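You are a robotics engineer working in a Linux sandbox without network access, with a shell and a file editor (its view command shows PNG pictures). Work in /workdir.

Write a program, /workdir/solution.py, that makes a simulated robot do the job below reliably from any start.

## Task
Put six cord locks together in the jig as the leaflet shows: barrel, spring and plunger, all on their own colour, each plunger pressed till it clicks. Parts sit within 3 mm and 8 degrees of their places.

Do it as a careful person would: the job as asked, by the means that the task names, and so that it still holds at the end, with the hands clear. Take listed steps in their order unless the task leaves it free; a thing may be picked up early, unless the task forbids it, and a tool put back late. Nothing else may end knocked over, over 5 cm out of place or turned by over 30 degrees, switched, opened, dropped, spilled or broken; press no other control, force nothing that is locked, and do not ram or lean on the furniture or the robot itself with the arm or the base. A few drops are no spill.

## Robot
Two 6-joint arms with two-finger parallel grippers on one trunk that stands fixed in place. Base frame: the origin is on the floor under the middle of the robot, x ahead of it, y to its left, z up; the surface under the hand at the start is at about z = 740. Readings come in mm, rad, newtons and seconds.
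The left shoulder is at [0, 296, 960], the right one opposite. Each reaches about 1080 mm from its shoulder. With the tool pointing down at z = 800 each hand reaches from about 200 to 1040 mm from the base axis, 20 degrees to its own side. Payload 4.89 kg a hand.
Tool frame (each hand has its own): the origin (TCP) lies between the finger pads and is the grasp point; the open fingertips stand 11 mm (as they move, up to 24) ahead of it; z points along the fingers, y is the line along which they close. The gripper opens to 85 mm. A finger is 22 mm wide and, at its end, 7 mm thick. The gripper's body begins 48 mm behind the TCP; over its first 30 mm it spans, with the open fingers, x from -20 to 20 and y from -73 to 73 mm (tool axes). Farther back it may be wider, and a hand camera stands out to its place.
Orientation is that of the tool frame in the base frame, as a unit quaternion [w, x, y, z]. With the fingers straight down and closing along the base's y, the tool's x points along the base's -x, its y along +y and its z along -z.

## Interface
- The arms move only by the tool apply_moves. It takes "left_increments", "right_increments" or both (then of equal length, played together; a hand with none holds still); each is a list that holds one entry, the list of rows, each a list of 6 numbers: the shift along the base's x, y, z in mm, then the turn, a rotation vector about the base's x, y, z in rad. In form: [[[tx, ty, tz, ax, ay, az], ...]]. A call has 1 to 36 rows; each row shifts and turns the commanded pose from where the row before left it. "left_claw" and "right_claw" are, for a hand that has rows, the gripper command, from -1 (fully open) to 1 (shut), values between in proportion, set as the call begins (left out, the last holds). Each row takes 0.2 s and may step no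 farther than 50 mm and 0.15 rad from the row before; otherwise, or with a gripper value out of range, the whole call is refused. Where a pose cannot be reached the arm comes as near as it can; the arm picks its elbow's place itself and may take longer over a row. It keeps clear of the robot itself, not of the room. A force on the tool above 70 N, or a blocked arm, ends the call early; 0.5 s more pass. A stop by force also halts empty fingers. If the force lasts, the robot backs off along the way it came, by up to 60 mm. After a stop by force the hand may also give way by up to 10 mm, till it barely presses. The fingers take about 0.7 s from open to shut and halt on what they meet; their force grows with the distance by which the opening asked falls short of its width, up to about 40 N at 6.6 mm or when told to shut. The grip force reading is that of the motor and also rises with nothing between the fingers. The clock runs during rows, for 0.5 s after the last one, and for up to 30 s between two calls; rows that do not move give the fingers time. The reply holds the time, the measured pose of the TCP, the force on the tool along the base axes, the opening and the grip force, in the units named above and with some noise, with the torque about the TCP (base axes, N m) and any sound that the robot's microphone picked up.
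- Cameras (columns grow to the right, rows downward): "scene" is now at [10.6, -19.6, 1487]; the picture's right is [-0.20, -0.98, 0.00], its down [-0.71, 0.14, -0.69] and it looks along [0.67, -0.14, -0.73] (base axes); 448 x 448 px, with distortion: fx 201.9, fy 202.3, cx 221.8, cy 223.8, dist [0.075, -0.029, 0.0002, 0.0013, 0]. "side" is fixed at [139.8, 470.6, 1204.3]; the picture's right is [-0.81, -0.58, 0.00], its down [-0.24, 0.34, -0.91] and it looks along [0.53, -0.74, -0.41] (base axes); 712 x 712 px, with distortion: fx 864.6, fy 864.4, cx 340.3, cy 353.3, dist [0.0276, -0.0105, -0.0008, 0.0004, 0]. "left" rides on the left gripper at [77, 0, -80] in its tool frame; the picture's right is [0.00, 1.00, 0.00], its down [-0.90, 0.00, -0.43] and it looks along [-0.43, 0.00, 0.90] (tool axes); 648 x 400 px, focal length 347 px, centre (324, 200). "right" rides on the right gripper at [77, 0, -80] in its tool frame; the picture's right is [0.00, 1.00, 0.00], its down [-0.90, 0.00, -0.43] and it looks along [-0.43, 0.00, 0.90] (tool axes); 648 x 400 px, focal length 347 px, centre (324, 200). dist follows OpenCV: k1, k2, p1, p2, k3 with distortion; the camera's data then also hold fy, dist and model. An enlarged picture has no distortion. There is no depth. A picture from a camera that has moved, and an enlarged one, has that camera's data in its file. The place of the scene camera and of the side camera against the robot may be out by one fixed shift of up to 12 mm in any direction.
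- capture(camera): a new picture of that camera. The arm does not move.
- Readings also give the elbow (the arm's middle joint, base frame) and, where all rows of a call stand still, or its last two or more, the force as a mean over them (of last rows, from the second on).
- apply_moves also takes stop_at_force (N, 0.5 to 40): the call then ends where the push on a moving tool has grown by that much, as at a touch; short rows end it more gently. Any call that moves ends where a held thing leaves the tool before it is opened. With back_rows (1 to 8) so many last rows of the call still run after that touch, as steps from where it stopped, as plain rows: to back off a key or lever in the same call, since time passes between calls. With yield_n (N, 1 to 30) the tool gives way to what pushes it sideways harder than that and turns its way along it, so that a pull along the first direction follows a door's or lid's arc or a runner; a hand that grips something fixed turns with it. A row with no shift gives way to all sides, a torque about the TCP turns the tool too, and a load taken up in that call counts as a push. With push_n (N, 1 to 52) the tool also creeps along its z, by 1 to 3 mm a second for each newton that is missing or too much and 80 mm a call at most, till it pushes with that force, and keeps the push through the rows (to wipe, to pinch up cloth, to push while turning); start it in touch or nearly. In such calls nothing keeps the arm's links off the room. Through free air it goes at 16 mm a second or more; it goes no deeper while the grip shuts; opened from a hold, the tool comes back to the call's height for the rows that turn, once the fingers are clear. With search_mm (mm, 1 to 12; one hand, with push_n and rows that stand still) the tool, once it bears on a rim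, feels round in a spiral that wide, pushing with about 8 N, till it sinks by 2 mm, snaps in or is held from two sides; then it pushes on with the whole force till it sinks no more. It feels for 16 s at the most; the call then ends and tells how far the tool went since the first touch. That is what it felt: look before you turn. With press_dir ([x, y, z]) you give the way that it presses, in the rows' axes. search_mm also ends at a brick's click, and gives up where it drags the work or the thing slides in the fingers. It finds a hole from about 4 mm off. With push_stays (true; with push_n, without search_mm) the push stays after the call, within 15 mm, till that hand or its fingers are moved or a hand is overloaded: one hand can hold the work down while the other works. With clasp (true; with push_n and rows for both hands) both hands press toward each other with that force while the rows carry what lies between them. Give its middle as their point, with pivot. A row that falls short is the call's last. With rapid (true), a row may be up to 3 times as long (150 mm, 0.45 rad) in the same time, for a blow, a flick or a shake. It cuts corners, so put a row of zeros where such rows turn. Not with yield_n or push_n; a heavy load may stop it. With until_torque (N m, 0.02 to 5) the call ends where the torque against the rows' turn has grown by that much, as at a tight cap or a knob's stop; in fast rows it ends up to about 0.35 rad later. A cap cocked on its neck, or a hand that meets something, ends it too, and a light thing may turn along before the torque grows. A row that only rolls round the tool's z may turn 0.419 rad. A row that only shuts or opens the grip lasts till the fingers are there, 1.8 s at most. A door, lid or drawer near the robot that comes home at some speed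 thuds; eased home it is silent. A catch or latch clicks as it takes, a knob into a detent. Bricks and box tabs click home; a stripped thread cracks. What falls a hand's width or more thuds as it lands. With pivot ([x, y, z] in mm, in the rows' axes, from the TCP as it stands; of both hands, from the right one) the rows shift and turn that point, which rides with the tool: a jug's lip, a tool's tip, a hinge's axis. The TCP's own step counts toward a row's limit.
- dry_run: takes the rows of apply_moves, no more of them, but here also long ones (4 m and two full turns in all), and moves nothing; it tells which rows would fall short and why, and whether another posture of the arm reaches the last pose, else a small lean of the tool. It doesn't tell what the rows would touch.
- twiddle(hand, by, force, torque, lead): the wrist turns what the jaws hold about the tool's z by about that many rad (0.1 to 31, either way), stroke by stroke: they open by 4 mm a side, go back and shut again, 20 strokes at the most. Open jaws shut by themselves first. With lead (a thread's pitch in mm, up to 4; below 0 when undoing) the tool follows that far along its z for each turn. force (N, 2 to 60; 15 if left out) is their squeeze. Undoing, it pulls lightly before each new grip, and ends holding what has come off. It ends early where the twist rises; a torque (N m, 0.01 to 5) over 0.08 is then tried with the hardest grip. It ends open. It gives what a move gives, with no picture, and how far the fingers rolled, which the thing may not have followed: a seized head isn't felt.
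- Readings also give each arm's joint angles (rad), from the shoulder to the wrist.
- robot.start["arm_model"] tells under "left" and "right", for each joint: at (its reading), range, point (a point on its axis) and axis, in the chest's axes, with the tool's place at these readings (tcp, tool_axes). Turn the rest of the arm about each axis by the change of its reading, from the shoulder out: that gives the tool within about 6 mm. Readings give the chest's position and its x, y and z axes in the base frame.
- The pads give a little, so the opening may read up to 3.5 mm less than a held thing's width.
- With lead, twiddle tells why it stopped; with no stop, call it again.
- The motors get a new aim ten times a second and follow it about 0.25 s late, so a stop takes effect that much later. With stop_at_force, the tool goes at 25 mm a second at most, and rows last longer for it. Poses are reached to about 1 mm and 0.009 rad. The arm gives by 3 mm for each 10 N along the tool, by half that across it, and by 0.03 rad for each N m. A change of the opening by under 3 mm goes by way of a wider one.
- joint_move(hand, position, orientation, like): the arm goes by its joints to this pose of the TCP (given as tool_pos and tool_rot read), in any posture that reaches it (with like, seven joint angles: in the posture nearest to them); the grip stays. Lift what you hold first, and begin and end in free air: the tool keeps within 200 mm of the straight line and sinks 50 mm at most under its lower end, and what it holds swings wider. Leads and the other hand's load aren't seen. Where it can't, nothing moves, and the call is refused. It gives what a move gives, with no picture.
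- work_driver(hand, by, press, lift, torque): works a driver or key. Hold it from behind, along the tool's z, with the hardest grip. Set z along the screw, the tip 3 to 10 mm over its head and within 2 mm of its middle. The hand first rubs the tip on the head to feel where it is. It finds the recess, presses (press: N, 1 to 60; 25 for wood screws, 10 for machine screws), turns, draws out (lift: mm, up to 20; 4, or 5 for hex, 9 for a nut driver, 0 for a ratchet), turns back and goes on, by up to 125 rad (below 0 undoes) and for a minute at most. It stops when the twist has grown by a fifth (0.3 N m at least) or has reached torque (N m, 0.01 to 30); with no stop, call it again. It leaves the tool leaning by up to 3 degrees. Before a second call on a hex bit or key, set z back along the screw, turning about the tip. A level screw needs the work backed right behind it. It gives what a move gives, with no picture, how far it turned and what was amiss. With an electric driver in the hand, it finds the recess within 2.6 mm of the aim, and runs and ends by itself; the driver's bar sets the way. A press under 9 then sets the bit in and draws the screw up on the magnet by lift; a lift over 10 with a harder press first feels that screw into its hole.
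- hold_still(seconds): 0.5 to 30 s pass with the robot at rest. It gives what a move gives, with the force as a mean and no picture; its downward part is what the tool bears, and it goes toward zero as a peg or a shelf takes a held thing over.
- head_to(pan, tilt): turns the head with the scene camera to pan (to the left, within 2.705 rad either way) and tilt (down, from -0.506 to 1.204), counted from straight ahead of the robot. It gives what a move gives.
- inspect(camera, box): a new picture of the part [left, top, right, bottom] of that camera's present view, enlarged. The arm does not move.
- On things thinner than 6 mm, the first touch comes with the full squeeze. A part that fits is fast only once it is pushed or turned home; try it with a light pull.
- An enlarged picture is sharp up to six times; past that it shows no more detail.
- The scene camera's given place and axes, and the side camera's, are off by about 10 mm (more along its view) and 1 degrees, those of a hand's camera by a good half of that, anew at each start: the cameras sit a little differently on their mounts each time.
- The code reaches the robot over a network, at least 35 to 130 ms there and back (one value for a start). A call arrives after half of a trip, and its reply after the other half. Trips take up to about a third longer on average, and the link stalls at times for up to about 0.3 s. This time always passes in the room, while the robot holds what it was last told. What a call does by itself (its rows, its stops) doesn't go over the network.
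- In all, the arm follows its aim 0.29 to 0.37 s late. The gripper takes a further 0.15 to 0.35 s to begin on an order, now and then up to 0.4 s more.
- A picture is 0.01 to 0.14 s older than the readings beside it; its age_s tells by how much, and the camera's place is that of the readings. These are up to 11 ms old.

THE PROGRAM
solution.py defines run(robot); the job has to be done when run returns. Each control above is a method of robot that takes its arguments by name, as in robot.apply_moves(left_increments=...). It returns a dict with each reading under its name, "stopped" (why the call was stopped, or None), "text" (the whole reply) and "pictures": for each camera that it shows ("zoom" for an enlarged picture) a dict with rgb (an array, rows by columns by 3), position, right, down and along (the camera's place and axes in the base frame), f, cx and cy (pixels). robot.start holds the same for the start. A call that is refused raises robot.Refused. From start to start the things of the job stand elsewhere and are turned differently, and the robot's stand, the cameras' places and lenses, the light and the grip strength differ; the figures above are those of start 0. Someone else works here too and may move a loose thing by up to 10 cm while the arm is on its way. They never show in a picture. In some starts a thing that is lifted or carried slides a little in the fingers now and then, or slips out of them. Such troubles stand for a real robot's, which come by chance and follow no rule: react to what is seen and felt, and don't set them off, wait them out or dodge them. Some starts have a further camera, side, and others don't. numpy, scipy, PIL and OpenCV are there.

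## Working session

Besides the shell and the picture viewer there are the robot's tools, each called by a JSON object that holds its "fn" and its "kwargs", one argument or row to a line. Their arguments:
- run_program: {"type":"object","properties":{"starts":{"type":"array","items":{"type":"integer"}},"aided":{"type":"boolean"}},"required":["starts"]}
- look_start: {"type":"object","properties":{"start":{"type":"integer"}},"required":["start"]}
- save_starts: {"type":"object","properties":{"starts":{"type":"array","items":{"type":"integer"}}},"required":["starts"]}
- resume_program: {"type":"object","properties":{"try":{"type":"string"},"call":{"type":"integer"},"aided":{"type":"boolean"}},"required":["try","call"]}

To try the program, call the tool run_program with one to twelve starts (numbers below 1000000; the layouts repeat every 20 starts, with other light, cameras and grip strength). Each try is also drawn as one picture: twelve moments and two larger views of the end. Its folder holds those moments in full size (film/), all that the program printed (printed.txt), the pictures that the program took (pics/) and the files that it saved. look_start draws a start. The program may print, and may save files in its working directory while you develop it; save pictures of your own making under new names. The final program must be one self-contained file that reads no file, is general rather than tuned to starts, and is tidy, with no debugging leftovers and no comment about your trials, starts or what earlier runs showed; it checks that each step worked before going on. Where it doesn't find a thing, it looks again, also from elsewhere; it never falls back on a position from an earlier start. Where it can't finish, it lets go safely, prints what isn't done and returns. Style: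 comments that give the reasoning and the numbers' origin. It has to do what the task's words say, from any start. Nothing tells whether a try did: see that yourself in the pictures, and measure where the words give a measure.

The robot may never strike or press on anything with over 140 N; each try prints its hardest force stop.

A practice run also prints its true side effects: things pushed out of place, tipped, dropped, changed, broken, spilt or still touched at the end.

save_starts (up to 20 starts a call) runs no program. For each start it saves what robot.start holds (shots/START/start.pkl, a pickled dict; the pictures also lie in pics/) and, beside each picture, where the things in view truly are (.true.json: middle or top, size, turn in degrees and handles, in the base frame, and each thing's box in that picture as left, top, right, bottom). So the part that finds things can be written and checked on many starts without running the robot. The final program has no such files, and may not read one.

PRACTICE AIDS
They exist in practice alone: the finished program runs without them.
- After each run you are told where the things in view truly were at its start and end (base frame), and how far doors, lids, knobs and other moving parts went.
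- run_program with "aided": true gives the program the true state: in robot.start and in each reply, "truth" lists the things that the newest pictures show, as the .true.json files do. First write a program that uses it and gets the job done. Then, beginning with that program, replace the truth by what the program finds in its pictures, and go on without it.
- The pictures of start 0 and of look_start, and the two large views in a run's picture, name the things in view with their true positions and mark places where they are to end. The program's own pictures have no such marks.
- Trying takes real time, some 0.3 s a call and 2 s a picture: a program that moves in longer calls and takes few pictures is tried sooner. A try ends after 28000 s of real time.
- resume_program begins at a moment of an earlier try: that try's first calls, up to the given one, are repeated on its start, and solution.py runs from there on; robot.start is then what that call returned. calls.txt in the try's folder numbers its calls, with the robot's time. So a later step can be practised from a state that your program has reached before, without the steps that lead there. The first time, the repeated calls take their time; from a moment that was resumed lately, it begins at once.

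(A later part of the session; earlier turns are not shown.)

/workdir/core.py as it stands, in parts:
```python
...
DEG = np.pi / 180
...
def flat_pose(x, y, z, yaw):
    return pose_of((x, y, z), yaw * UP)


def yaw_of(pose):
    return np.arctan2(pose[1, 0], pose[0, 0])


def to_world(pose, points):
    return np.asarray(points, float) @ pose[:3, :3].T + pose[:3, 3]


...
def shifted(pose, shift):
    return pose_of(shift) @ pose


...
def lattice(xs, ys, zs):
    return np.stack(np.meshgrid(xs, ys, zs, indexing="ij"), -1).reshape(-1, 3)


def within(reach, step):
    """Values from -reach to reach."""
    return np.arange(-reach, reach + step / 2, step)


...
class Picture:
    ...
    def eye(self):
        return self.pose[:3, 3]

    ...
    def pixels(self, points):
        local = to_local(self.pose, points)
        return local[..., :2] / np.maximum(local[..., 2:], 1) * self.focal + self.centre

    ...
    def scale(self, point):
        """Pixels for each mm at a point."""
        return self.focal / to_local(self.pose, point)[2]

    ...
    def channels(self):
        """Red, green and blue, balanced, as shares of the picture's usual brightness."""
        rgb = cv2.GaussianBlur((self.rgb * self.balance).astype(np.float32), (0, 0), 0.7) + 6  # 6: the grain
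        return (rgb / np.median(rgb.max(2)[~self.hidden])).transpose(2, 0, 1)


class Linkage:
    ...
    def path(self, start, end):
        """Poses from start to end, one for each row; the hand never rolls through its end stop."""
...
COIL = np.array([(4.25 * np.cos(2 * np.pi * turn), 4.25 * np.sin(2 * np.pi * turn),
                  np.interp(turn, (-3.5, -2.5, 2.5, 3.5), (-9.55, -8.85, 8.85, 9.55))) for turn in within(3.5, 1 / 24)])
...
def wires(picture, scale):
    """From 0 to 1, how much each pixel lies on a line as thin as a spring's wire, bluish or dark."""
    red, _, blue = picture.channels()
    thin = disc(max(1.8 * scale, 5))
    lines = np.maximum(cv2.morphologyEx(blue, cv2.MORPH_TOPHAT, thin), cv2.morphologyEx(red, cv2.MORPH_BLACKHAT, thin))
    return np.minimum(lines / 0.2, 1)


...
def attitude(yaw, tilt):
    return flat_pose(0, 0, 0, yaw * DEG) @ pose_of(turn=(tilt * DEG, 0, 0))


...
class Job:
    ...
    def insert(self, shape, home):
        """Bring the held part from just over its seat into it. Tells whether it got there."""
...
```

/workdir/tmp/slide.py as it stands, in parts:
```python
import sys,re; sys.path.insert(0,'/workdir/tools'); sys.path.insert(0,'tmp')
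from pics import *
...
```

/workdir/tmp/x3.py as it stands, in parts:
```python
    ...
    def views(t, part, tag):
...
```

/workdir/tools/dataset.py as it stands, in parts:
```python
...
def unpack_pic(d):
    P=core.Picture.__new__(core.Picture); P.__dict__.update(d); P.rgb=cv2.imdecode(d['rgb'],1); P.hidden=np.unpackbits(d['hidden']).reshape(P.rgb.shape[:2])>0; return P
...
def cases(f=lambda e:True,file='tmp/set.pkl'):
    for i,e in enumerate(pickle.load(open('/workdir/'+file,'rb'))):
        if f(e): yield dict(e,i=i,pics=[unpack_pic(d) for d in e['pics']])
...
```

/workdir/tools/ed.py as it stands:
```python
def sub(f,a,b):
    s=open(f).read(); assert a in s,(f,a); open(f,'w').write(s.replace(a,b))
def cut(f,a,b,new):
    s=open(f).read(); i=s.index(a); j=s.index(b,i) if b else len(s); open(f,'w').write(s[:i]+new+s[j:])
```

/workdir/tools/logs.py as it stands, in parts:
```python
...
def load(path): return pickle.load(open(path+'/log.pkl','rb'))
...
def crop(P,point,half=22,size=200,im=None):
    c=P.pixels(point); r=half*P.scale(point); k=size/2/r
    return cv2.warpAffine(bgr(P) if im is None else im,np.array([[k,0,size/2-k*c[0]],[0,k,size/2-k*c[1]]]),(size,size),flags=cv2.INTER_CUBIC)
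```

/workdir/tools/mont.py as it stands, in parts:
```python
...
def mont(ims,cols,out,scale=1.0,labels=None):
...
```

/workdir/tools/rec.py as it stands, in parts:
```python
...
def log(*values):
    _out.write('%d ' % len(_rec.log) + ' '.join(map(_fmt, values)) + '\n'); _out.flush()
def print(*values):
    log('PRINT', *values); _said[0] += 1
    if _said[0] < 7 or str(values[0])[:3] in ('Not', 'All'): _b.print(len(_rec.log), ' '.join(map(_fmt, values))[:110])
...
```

```bash
cd /workdir && cat > tmp/s1.py <<'E'
import sys,time; sys.path.insert(0,'tools')
from dataset import *
from core import *
cv2.setNumThreads(1)
def band(image): return cv2.GaussianBlur(image,(0,0),1.2)-cv2.GaussianBlur(image,(0,0),5.7)
def field(image,damp,sig=0.7,post=1.0):
    image=cv2.GaussianBlur(image,(0,0),sig).reshape(*image.shape[:2],-1)
    gy,gx=np.gradient(image,axis=(0,1)); n=np.sum(gx*gx+gy*gy,2)+damp**2
    return cv2.GaussianBlur(np.dstack([np.sum(gx*gx-gy*gy,2)/n,np.sum(2*gx*gy,2)/n]),(0,0),post)
def hp(f,s=5.7): return f-cv2.GaussianBlur(f,(0,0),s)
lg=lambda P:np.log(P.channels()).transpose(1,2,0)
sq=lambda x,k:np.tanh(x/k)
V={
'A':(lambda P:wires(P,P.scale(P.mid)),band,band),
'B':(lg,lambda w:field(w,0.08),lambda t:field(t,0.08)),
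'Bh':(lg,lambda w:hp(field(w,0.12)),lambda t:hp(field(t,0.12))),
'C':(lambda P:lg(P)[...,2]-lg(P)[...,0],lambda w:sq(band(w),0.06),band),
'D':(lambda P:lg(P)[...,2]-0.6*lg(P)[...,0],lambda w:sq(band(w),0.1),band),
'E':(lambda P:lg(P)[...,2],lambda w:sq(band(w),0.15),band),
}
def match(v,pictures,middle,attitudes,shifts,rolls):
    src,fw,ft=V[v]; cell=0.21; half=68; views=[]
    for P in pictures:
        P.mid=middle; zoom=1/(cell*P.scale(middle)); c=P.pixels(middle)
        steps=((P.pixels(middle+shifts)-c)*zoom).round().astype(int); lo=steps.min(0); size=np.ptp(steps,axis=0)+2*half
        M=np.c_[np.eye(2)*zoom,half-lo-c*zoom]
        w=fw(cv2.warpAffine(src(P).astype(np.float32),M,size.tolist(),borderMode=cv2.BORDER_REPLICATE)); w[cv2.warpAffine((~P.hidden).astype(np.uint8),M,size.tolist())==0]=0
        views.append((P,zoom,c,w,steps-lo))
    best=(0,None)
    for turned,roll in product(attitudes,np.arange(rolls)*2*np.pi/rolls):
        score=0
        for P,zoom,c,w,steps in views:
            line=(P.pixels(middle+to_world(turned@flat_pose(0,0,0,roll),COIL))-c)*zoom+half
            d=cv2.polylines(np.zeros((2*half,2*half),np.uint8),[(line*16).astype(np.int32)],False,255,3,cv2.LINE_AA,4).astype(np.float32)/255
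            t=ft(d); r=cv2.matchTemplate(w,t,cv2.TM_CCORR)/np.sum(t*t) if NORM==0 else cv2.matchTemplate(w,t,cv2.TM_CCORR_NORMED)
            score=score+r[steps[:,1],steps[:,0]]
        if score.max()/len(views)>best[0]: best=(score.max()/len(views),shifted(turned,middle+shifts[score.argmax()]))
    return best
def rec(v,pictures,spot):
    attitudes=[np.eye(4)]+[attitude(yaw,90) for yaw in range(0,180,15)]
    _,pose=match(v,pictures,spot,attitudes,lattice(within(7,0.5),within(7,0.5),np.arange(-9,16,0.7)),6)
    attitudes=[np.eye(4)] if pose[2,2]>0.5 else [attitude(yaw_of(pose)/DEG+yaw,90) for yaw in within(7.5,3.75)]
    return match(v,pictures,pose[:3,3],attitudes,lattice(*[within(1.2,0.2)]*3),16)
NORM=int(sys.argv[1]); names=sys.argv[2:]
E=list(cases(lambda e:e['colour']=='steel' and (e['kind']!='pos' or float(e['old'].split()[-1])<0.58)))
E=[e for k,e in enumerate(E) if e['kind']!='neg' or k%2]
for v in names:
    t0=time.time(); pos=[];neg=[];bad=[]
    for e in E:
        s,p=rec(v,e['pics'][:2],e['spot'])
        if e['kind']=='neg': neg.append(s)
        else:
            err=np.linalg.norm(p[:3,3]-e['truth']['centre'])
            if err<2: pos.append(s)
            else: bad.append((e['i'],round(float(s),2),round(float(err),1)))
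    print(v,NORM,'pos',len(pos),np.sort(pos)[:10],'med %.2f'%np.median(pos),'neg',np.sort(neg)[-5:],'bad',bad,'%.1fs'%((time.time()-t0)/len(E)),flush=True)
E
(python3 tmp/s1.py 1 A B Bh > tmp/o1.txt 2>&1 & python3 tmp/s1.py 1 C D E > tmp/o2.txt 2>&1; wait); cat tmp/o1.txt tmp/o2.txt
```

```text
A 1 pos 14 [0.18 0.37 0.39 0.4  0.4  0.42 0.44 0.45 0.54 0.54] med 0.45 neg [0.25 0.26 0.26 0.26 0.27] bad [(26, 0.17, 8.5), (39, 0.15, 7.6), (40, 0.14, 2.2), (41, 0.2, 6.2)] 1.6s
B 1 pos 16 [0.32 0.38 0.4  0.41 0.42 0.45 0.45 0.47 0.5  0.51] med 0.49 neg [0.24 0.24 0.24 0.26 0.34] bad [(165, 0.35, 5.1), (471, 0.22, 2.4)] 2.1s
Bh 1 pos 17 [0.13 0.14 0.15 0.15 0.2  0.25 0.28 0.28 0.29 0.32] med 0.29 neg [0.14 0.14 0.16 0.19 0.19] bad [(471, 0.14, 8.8)] 2.5s
C 1 pos 16 [0.26 0.29 0.41 0.41 0.56 0.57 0.57 0.65 0.66 0.66] med 0.65 neg [0.22 0.22 0.22 0.24 0.27] bad [(41, 0.19, 14.4), (471, 0.26, 3.8)] 1.6s
D 1 pos 16 [0.09 0.26 0.3  0.32 0.48 0.5  0.53 0.54 0.56 0.59] med 0.55 neg [0.23 0.23 0.23 0.24 0.26] bad [(165, 0.16, 5.9), (471, 0.27, 3.6)] 1.3s
E 1 pos 16 [0.21 0.27 0.28 0.31 0.36 0.43 0.48 0.48 0.48 0.51] med 0.48 neg [0.22 0.23 0.23 0.24 0.26] bad [(165, 0.14, 6.0), (471, 0.28, 2.1)] 1.2s
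```

```bash
cd /workdir && cat > tmp/v1.py <<'E'
import sys; sys.path.insert(0,'tools')
from dataset import *
ids=list(map(int,sys.argv[2:])); half=float(sys.argv[1]); ims=[];lab=[]
for i,e in enumerate(pickle.load(open('tmp/set.pkl','rb'))):
    if i in ids:
        print(i,e['name'],e['colour'],e['truth'] and (e['truth']['centre'],e['truth']['tilt']))
        for d in e['pics'][:2]:
            P=unpack_pic(d); im=bgr(P); im[P.hidden]=im[P.hidden]//2+(0,60,0)
            ims.append(crop(P,np.array(e['truth']['centre']) if e['truth'] else e['spot'],half,220,im)); lab.append(i)
mont(ims,6,'tmp/b1.png',labels=lab)
E
python3 tmp/v1.py 20 26 39 40 41 165 471
python3 - <<'E'
import sys; sys.path.insert(0,'/workdir/tools')
from ed import *
sub('/workdir/tmp/s1.py',"}\ndef match","""'F':(lg,lambda w:np.dstack([field(w,0.08),0.7*sq(band(w[...,2]-w[...,0]),0.06)]),lambda t:np.dstack([field(t,0.08),2*band(t)])),
'G':(lg,lambda w:np.dstack([field(w,0.14),0.7*sq(band(w[...,2]-0.8*w[...,0]),0.08)]),lambda t:np.dstack([field(t,0.08),3*band(t)])),
'H':(lg,lambda w:np.dstack([hp(field(w,0.1),10),0.7*sq(band(w[...,2]-0.8*w[...,0]),0.06)]),lambda t:np.dstack([hp(field(t,0.08),10),2*band(t)])),
}\ndef match""")
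E
(python3 tmp/s1.py 1 F G H > tmp/o1.txt 2>&1 & python3 tmp/s1.py 0 F G H > tmp/o2.txt 2>&1; wait); cat tmp/o1.txt tmp/o2.txt
```

```text
26 drop steel ([734.0, -350.0, 766.0], 0)
39 drop steel ([653.0, -124.0, 766.0], 0)
40 drop steel ([726.0, -150.0, 766.0], 0)
41 drop steel ([698.0, -196.0, 766.0], 0)
165 017_start15:133 steel ([752.0, -263.0, 754.0], 0)
471 020_start106:134 steel ([746.5, -277.1, 756.6], 90.0)
F 1 pos 17 [0.23 0.29 0.33 0.33 0.39 0.49 0.51 0.51 0.53 0.55] med 0.53 neg [0.19 0.2  0.2  0.2  0.22] bad [(471, 0.22, 3.6)] 3.5s
G 1 pos 16 [0.18 0.32 0.33 0.33 0.5  0.51 0.51 0.53 0.56 0.57] med 0.54 neg [0.19 0.2  0.21 0.21 0.23] bad [(165, 0.24, 5.9), (471, 0.23, 3.6)] 3.3s
H 1 pos 17 [0.14 0.2  0.26 0.27 0.3  0.45 0.46 0.48 0.49 0.54] med 0.49 neg [0.18 0.18 0.19 0.21 0.21] bad [(471, 0.22, 3.8)] 3.9s
F 0 pos 17 [0.28 0.31 0.34 0.42 0.45 0.58 0.59 0.6  0.65 0.65] med 0.65 neg [0.28 0.28 0.3  0.32 0.33] bad [(471, 0.3, 3.6)] 3.1s
G 0 pos 16 [0.15 0.18 0.2  0.3  0.39 0.39 0.4  0.44 0.44 0.46] med 0.44 neg [0.18 0.2  0.2  0.22 0.24] bad [(165, 0.27, 3.7), (471, 0.22, 3.6)] 3.0s
H 0 pos 17 [0.19 0.21 0.24 0.32 0.42 0.52 0.52 0.55 0.59 0.59] med 0.59 neg [0.23 0.25 0.27 0.28 0.3 ] bad [(471, 0.3, 3.8)] 3.4s
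```

View /workdir/tmp/b1.png

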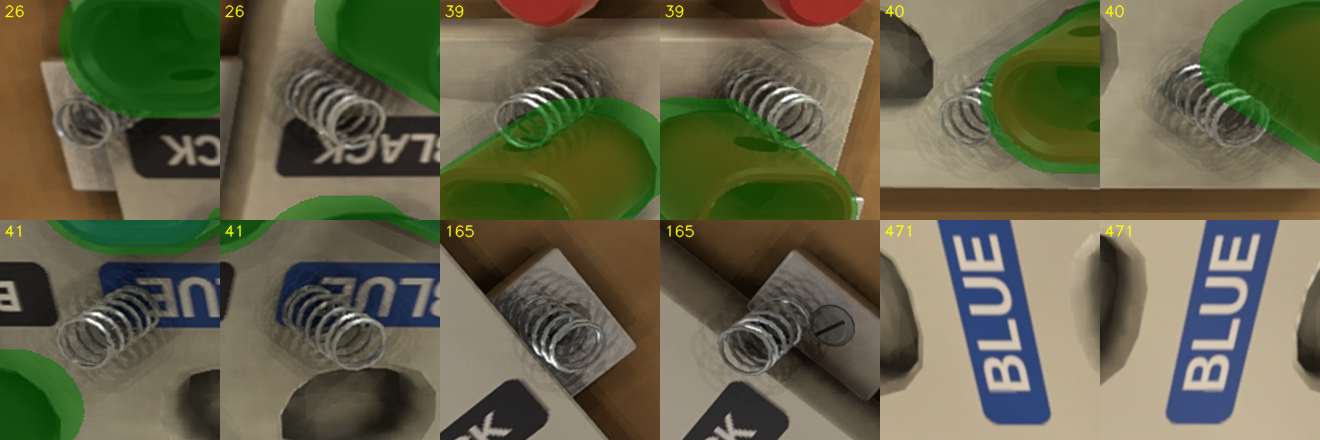

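```bash
cd /workdir; ls; wc -l src/*.py; cat src/10_base.py src/20_hand.py
```

```text
core.py
pics
runs
shots
solution.py
src
start0
tmp
tools
  124 src/10_base.py
  239 src/20_hand.py
  141 src/30_jig.py
  282 src/40_parts.py
  130 src/50_bench.py
  216 src/60_plan.py
  380 src/70_job.py
 1512 total
"""Put six cord locks together in the jig: all barrels, then all springs, then all plungers.

The right hand does the work and its camera does the looking. Lengths are in mm, angles in rad,
forces in N. A pose is a 4 x 4 matrix in the base frame. Sizes of the jig, the parts and the
gripper come from the robot's description or were measured in rectified close-up pictures.
"""
from collections import Counter
from dataclasses import dataclass
from functools import cache
from itertools import product

import cv2
import numpy as np
from scipy.ndimage import distance_transform_edt, map_coordinates
from scipy.spatial.transform import Rotation

DEG = np.pi / 180
UP = np.array([0.0, 0.0, 1.0])
NOMINAL_TABLE = 740.0  # from the robot's description; the calibration measures the true height

# The jig's own frame lies on the table under its middle: x away from the robot, y along the labels.
JIG_HALF = (52.0, 78.0)
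JIG_TOP = 16.0
POCKET_FLOOR = 6.0
POCKET_ROWS = (-26.0, 26.0)
POCKET_COLUMNS = (-52.0, 0.0, 52.0)
LABEL_HALF = (6.25, 21.1)


class Stuck(Exception):
    """The job cannot go on."""


# ---------------------------------------------------------------------------------------- geometry

def unit(vectors):
    return vectors / np.linalg.norm(vectors, axis=-1, keepdims=True)


def pose_of(position=(0, 0, 0), turn=(0, 0, 0)):
    """The pose at a position, turned by a rotation vector."""
    pose = np.eye(4)
    pose[:3, :3] = Rotation.from_rotvec(turn).as_matrix()
    pose[:3, 3] = position
    return pose


def flat_pose(x, y, z, yaw):
    return pose_of((x, y, z), yaw * UP)


def yaw_of(pose):
    return np.arctan2(pose[1, 0], pose[0, 0])


def to_world(pose, points):
    return np.asarray(points, float) @ pose[:3, :3].T + pose[:3, 3]


def to_local(pose, points):
    return (np.asarray(points, float) - pose[:3, 3]) @ pose[:3, :3]


def shifted(pose, shift):
    return pose_of(shift) @ pose


def step_between(start, end):
    """Shift and rotation vector, in the base's axes, that lead from one pose to the other."""
    turn = Rotation.from_matrix(end[:3, :3] @ start[:3, :3].T).as_rotvec()
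    return np.r_[end[:3, 3] - start[:3, 3], turn]


def tool_pose(position, yaw, lean=(0, 0)):
    """Fingers down, the camera on the side opposite to `yaw`, then leant about a level axis."""
    return pose_of(position, (*lean, 0)) @ flat_pose(0, 0, 0, yaw) @ np.diag([-1.0, 1, -1, 1])


def yaw_and_lean(pose):
    """The inverse of tool_pose."""
    axis = np.cross(-UP, pose[:3, 2])
    lean = axis / np.sinc(np.arccos(np.clip(-pose[2, 2], -1, 1)) / np.pi)
    upright = pose_of(turn=-lean) @ pose
    return np.arctan2(-upright[1, 0], -upright[0, 0]), lean[:2]


def wrapped(angle, period=2 * np.pi):
    return (angle + period / 2) % period - period / 2


def lattice(xs, ys, zs):
    return np.stack(np.meshgrid(xs, ys, zs, indexing="ij"), -1).reshape(-1, 3)


def within(reach, step):
    """Values from -reach to reach."""
    return np.arange(-reach, reach + step / 2, step)


def rectangle_edges(half, spacing, corner):
    """Points along a level rectangle, leaving out its corners, and their outward normals."""
    points, normals = [], []
    for axis, side in product((0, 1), (-1, 1)):
        reach = half[1 - axis] - corner
        for along in np.linspace(-reach, reach, int(2 * reach / spacing) + 2):
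            point, normal = np.zeros(3), np.zeros(3)
            point[axis], point[1 - axis], normal[axis] = side * half[axis], along, side
            points.append(point)
            normals.append(normal)
    return np.array(points), np.array(normals)


def robust_fit(misfit, spread, softnesses):
    """The changes, each expected within its `spread`, that bring `misfit(changes)` nearest zero.

    One Gauss-Newton step is made for each softness; errors well above it count as outliers.
    """
    changes = np.zeros(len(spread))
    for softness in softnesses:
        errors = misfit(changes * spread)
        slopes = np.array([misfit((changes + nudge) * spread) - errors for nudge in np.eye(len(spread)) / 100]) * 100
        weighted = slopes / (softness ** 2 + errors ** 2)
        changes -= np.linalg.solve(weighted @ slopes.T + np.eye(len(spread)), weighted @ errors + changes)
    return changes * spread
# ------------------------------------------------------------------------------ cameras and the arm

# The hand camera's nominal place in the tool frame: (77, 0, -80), pitched 25.5 degrees inward.
CAMERA = pose_of((77, 0, -80), (0, -25.5 * DEG, 0)) @ flat_pose(0, 0, 0, 90 * DEG)
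FOCAL, FRAME = 347.1, np.array([648, 400])
OPEN = 85.0


def tip_depth(opening):
    """How far the fingertips stand ahead of the TCP; measured by touching a table with them."""
    return float(np.interp(opening, (0, 20, 30, 43, 61, 85), (24.2, 24.2, 23.6, 22, 18.8, 11)))


def finger_boxes(opening):
    """Pads, the ribs behind them, knuckles and palm as (low corner, high corner) in the tool frame, on the +y side."""
    y, z = opening / 2, tip_depth(opening)
    return [((-11, y, z - 38), (11, y + 7, z)),
            ((-7, y + 7, z - 38), (7, y + 14, z - 7)),
            ((-14, y, z - 52), (14, y + 22, z - 36)),
            ((-20, 0, -78), (20, 52 + opening / 4, z - 52))]


@cache
def hand_points(opening):
    """Points that fill the gripper and its camera, in the tool frame; closest at the fingertips."""
    boxes = finger_boxes(opening) + [((-55, 0, -125), (100, 25, -78))]
    half = np.vstack([list(product(*(np.linspace(a, b, int((b - a) / spacing) + 2) for a, b in zip(*box))))
                      for box, spacing in zip(boxes, (3.7, 7.5, 12, 16, 26))])
    return np.vstack([half, half * (1, -1, 1)])


class Picture:
    """A picture without distortion and the pose of its camera."""

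    def __init__(self, shot):
        self.rgb = shot["rgb"]
        self.focal = shot["f"]
        self.centre = np.array([shot["cx"], shot["cy"]]) - 0.5  # counted from the first pixel's middle
        left, _, right = np.linalg.svd(np.column_stack([shot[k] for k in ("right", "down", "along")]))
        self.nominal = pose_of(shot["position"])
        self.nominal[:3, :3] = left @ right
        self.pose = self.nominal
        self.hidden = np.zeros(self.rgb.shape[:2], bool)
        self.balance = np.ones(3)

    @property
    def eye(self):
        return self.pose[:3, 3]

    def remount(self, error):
        """Allow for the camera sitting off its nominal place by a shift and a rotation vector."""
        self.pose = self.nominal @ pose_of(error[:3], error[3:])

    def pixels(self, points):
        local = to_local(self.pose, points)
        return local[..., :2] / np.maximum(local[..., 2:], 1) * self.focal + self.centre

    def on_level(self, pixels, z):
        """Where the rays through these pixels meet the level plane at height z."""
        flat = (np.asarray(pixels, float) - self.centre) / self.focal
        rays = flat @ self.pose[:3, :2].T + self.pose[:3, 2]
        return self.eye + rays * (z - self.eye[2]) / rays[..., 2:]

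    def scale(self, point):
        """Pixels for each mm at a point."""
        return self.focal / to_local(self.pose, point)[2]

    def sample(self, image, points):
        """An image of this picture's size, read at a 2-D array of points; NaN where it is unseen."""
        where = self.pixels(points).astype(np.float32)
        known = image.astype(np.float32)
        known[self.hidden] = np.nan
        return cv2.remap(known, where, None, cv2.INTER_LINEAR, borderValue=(np.nan,) * 3)

    def hide(self, points, margin):
        """Mark what a convex body covers, and `margin` mm round it, as unseen."""
        if to_local(self.pose, points)[:, 2].min() > 10:
            outline = cv2.convexHull(self.pixels(points).round().astype(np.int32))
            mask = cv2.fillConvexPoly(np.zeros(self.hidden.shape, np.uint8), outline, 1)
            cv2.polylines(mask, [outline], True, 1, int(2 * margin * self.scale(points.mean(0))) + 3)
            self.hidden |= mask > 0

    def hide_fingers(self, tool, opening):
        for (low, high), side in product(finger_boxes(opening), (-1, 1)):
            self.hide(to_world(tool, np.array(list(product(*zip(low, high)))) * (1, side, 1)), 0.7)

    def channels(self):
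        """Red, green and blue, balanced, as shares of the picture's usual brightness."""
        rgb = cv2.GaussianBlur((self.rgb * self.balance).astype(np.float32), (0, 0), 0.7) + 6  # 6: the grain
        return (rgb / np.median(rgb.max(2)[~self.hidden])).transpose(2, 0, 1)


class Linkage:
    """Where the right arm's joints lie for a pose of the tool, in the posture that it starts in."""

    def __init__(self, start):
        model = start["arm_model"]["right"]
        base, _, _, elbow, wrist, knuckle, flange = np.array(model["point"]) + start["chest position"]
        across, outward, along = model["axis"][1], -np.array(model["axis"][5]), model["tool_axes"][2]
        tcp = np.add(model["tcp"], start["chest position"])
        self.base = base
        self.upper_arm = np.linalg.norm(np.cross(elbow - base, across))
        self.forearm = np.linalg.norm(wrist - elbow)
        self.wrist_offset = np.linalg.norm(knuckle - wrist)
        self.tool_offset = (knuckle - base) @ across
        self.wrist_length = abs((flange - knuckle) @ outward)
        self.tool_length = (tcp - knuckle) @ along
        self.roll_limit = model["range"][6][1] - 0.1

    def solve(self, tool):
        """The last joint's angle and the links as (end, end, radius); None if out of reach."""
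        along = tool[:3, 2]
        hub = tool[:3, 3] - self.tool_length * along
        x, y, _ = hub - self.base
        if np.hypot(x, y) < self.tool_offset + 90:
            return None
        pan = np.arctan2(y, x) - np.arcsin(self.tool_offset / np.hypot(x, y))
        across = np.array([-np.sin(pan), np.cos(pan), 0])
        outward = unit(np.cross(along, across))
        knuckle = hub - self.wrist_length * outward
        wrist = knuckle - self.wrist_offset * across
        shoulder = self.base + ((wrist - self.base) @ across) * across
        span = np.linalg.norm(wrist - shoulder)
        # Nearly stretched or folded, the arm moves badly: keep 12 mm and about 10 degrees away.
        if not 190 < span < self.upper_arm + self.forearm - 12:
            return None
        line = (wrist - shoulder) / span
        reach = (span ** 2 + self.upper_arm ** 2 - self.forearm ** 2) / (2 * span)
        elbow = shoulder + reach * line + np.sqrt(self.upper_arm ** 2 - reach ** 2) * np.cross(line, across)
        roll = np.arctan2(-tool[:3, 0] @ np.cross(outward, along), -tool[:3, 0] @ outward)
        # The housings are those of a UR5e: 40 mm in radius, 55 at the elbow, 20 mm past each joint.
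        links = [(elbow + 20 * across, elbow + 140 * across, 58), (elbow, wrist, 42),
                 (wrist - 20 * across, knuckle, 42), (knuckle - 20 * outward, hub, 42),
                 (hub - 20 * along, tool[:3, 3] - 118 * along, 43)]
        return (roll, links) if abs(roll) < self.roll_limit else None

    def path(self, start, end):
        """Poses from start to end, one for each row; the hand never rolls through its end stop."""
        (yaw0, lean0), (yaw1, lean1) = yaw_and_lean(start), yaw_and_lean(end)
        turn = wrapped(yaw1 - yaw0)
        ends = self.solve(start), self.solve(end)
        if None not in ends:
            roll = ends[1][0] - ends[0][0]
            turn = roll + wrapped(turn - roll)
        shift = end[:3, 3] - start[:3, 3]
        # 35 mm and 0.13 rad for each row keep within the controller's 50 mm and 0.15 rad.
        rows = max(np.linalg.norm(shift) / 35, (abs(turn) + np.linalg.norm(lean1 - lean0)) / 0.13)
        return [tool_pose(start[:3, 3] + t * shift, yaw0 + t * turn, lean0 + t * (lean1 - lean0))
                for t in np.linspace(0, 1, int(rows) + 2)[1:]]


class Hand:
    """The right hand. Each move starts from the measured pose, which takes out the joints' play."""

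    def __init__(self, robot):
        self.robot = robot
        self.reply = robot.start
        self.linkage = Linkage(robot.start)
        self.mount_error = np.zeros(6)
        self.balance = np.ones(3)
        self.heard = ""

    @property
    def pose(self):
        w, x, y, z = self.reply["right_tool_rot"]
        return pose_of(self.reply["right_tool_pos"], Rotation.from_quat([x, y, z, w]).as_rotvec())

    @property
    def opening(self):
        return self.reply["right_width"]

    @property
    def force(self):
        return np.array(self.reply["right_force"])

    def send(self, rows, **options):
        """Play rows, 36 to a call. Tells whether they all ran without a stop."""
        rows = np.array(rows, float).tolist()
        for first in range(0, len(rows), 36):
            self.reply = self.robot.apply_moves(right_increments=[rows[first:first + 36]], **options)
            self.heard += str(self.reply.get("heard", ""))
            if self.reply["stopped"]:
                return False
        return True

    def follow(self, *legs, rest=0, **options):
        """Go along paths, with a still row between them so that no corner is cut."""
        rows, last = [], self.pose
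        for leg in legs:
            rows += [step_between(a, b) for a, b in zip([last] + leg, leg)] + [np.zeros(6)]
            last = leg[-1]
        return self.send(rows[:-1] + [np.zeros(6)] * rest, **options)

    def move(self, goal, **options):
        return self.follow(self.linkage.path(self.pose, goal), **options)

    def settle(self, position, tolerance):
        """Trim the position. The arm moves in steps of 1 mm, so a close fit takes several tries."""
        for _ in range(12):
            error = position - self.pose[:3, 3]
            if np.all(abs(error) < (tolerance, tolerance, tolerance + 0.4)):
                break
            self.send([np.r_[np.clip(0.7 * error, -20, 20), 0, 0, 0]])

    def feel(self, shift, force, step):
        """Creep by a shift, `step` mm to a row. Tells whether a push of `force` stopped it."""
        count = int(np.linalg.norm(shift) / step) + 1
        return not self.send([np.r_[shift, 0, 0, 0] / count] * count, stop_at_force=force)

    def set_opening(self, width):
        """The command is linear in the opening: 1 is shut, 0 is 42 mm, -1 is fully open."""
        self.send([np.zeros(6)], right_claw=float(np.clip(1 - width / 41.8, -1, 1)))

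    def picture(self, point=None, span=None):
        """A picture from the hand at rest; with a point, enlarged to `span` mm high round it."""
        if point is None:
            shot = self.robot.capture(camera="right")["pictures"]["right"]
        else:
            local = to_local(self.pose @ CAMERA @ pose_of(*np.split(self.mount_error, 2)), point)
            half = FRAME / 2 * np.clip(span * FOCAL / local[2] / FRAME[1], 1 / 6, 1)
            middle = np.clip(FRAME / 2 + FOCAL * local[:2] / local[2], half, FRAME - half)
            box = np.r_[middle - half, middle + half].round().astype(int).tolist()
            shot = self.robot.inspect(camera="right", box=box)["pictures"]["zoom"]
        picture = Picture(shot)
        # The picture's axes are finer than the tool's quaternion, but its position strays by about
        # 1 mm from the tool's readings, by which the hand is steered; so that is taken from them.
        tool = picture.nominal @ np.linalg.inv(CAMERA)
        tool[:3, 3] = self.pose[:3, 3]
        picture.nominal = tool @ CAMERA
        picture.balance = self.balance
        picture.remount(self.mount_error)
        picture.hide_fingers(tool, self.opening)
        return picture


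def viewing_pose(turned, point, distance, across=0):
    """The tool, turned as given, placed to show a point clear of the fingers, `across` pixels aside."""
    seen = to_world(turned @ CAMERA, distance * unit(np.array([across, -50, FOCAL])))
    return shifted(turned, point - seen)
```

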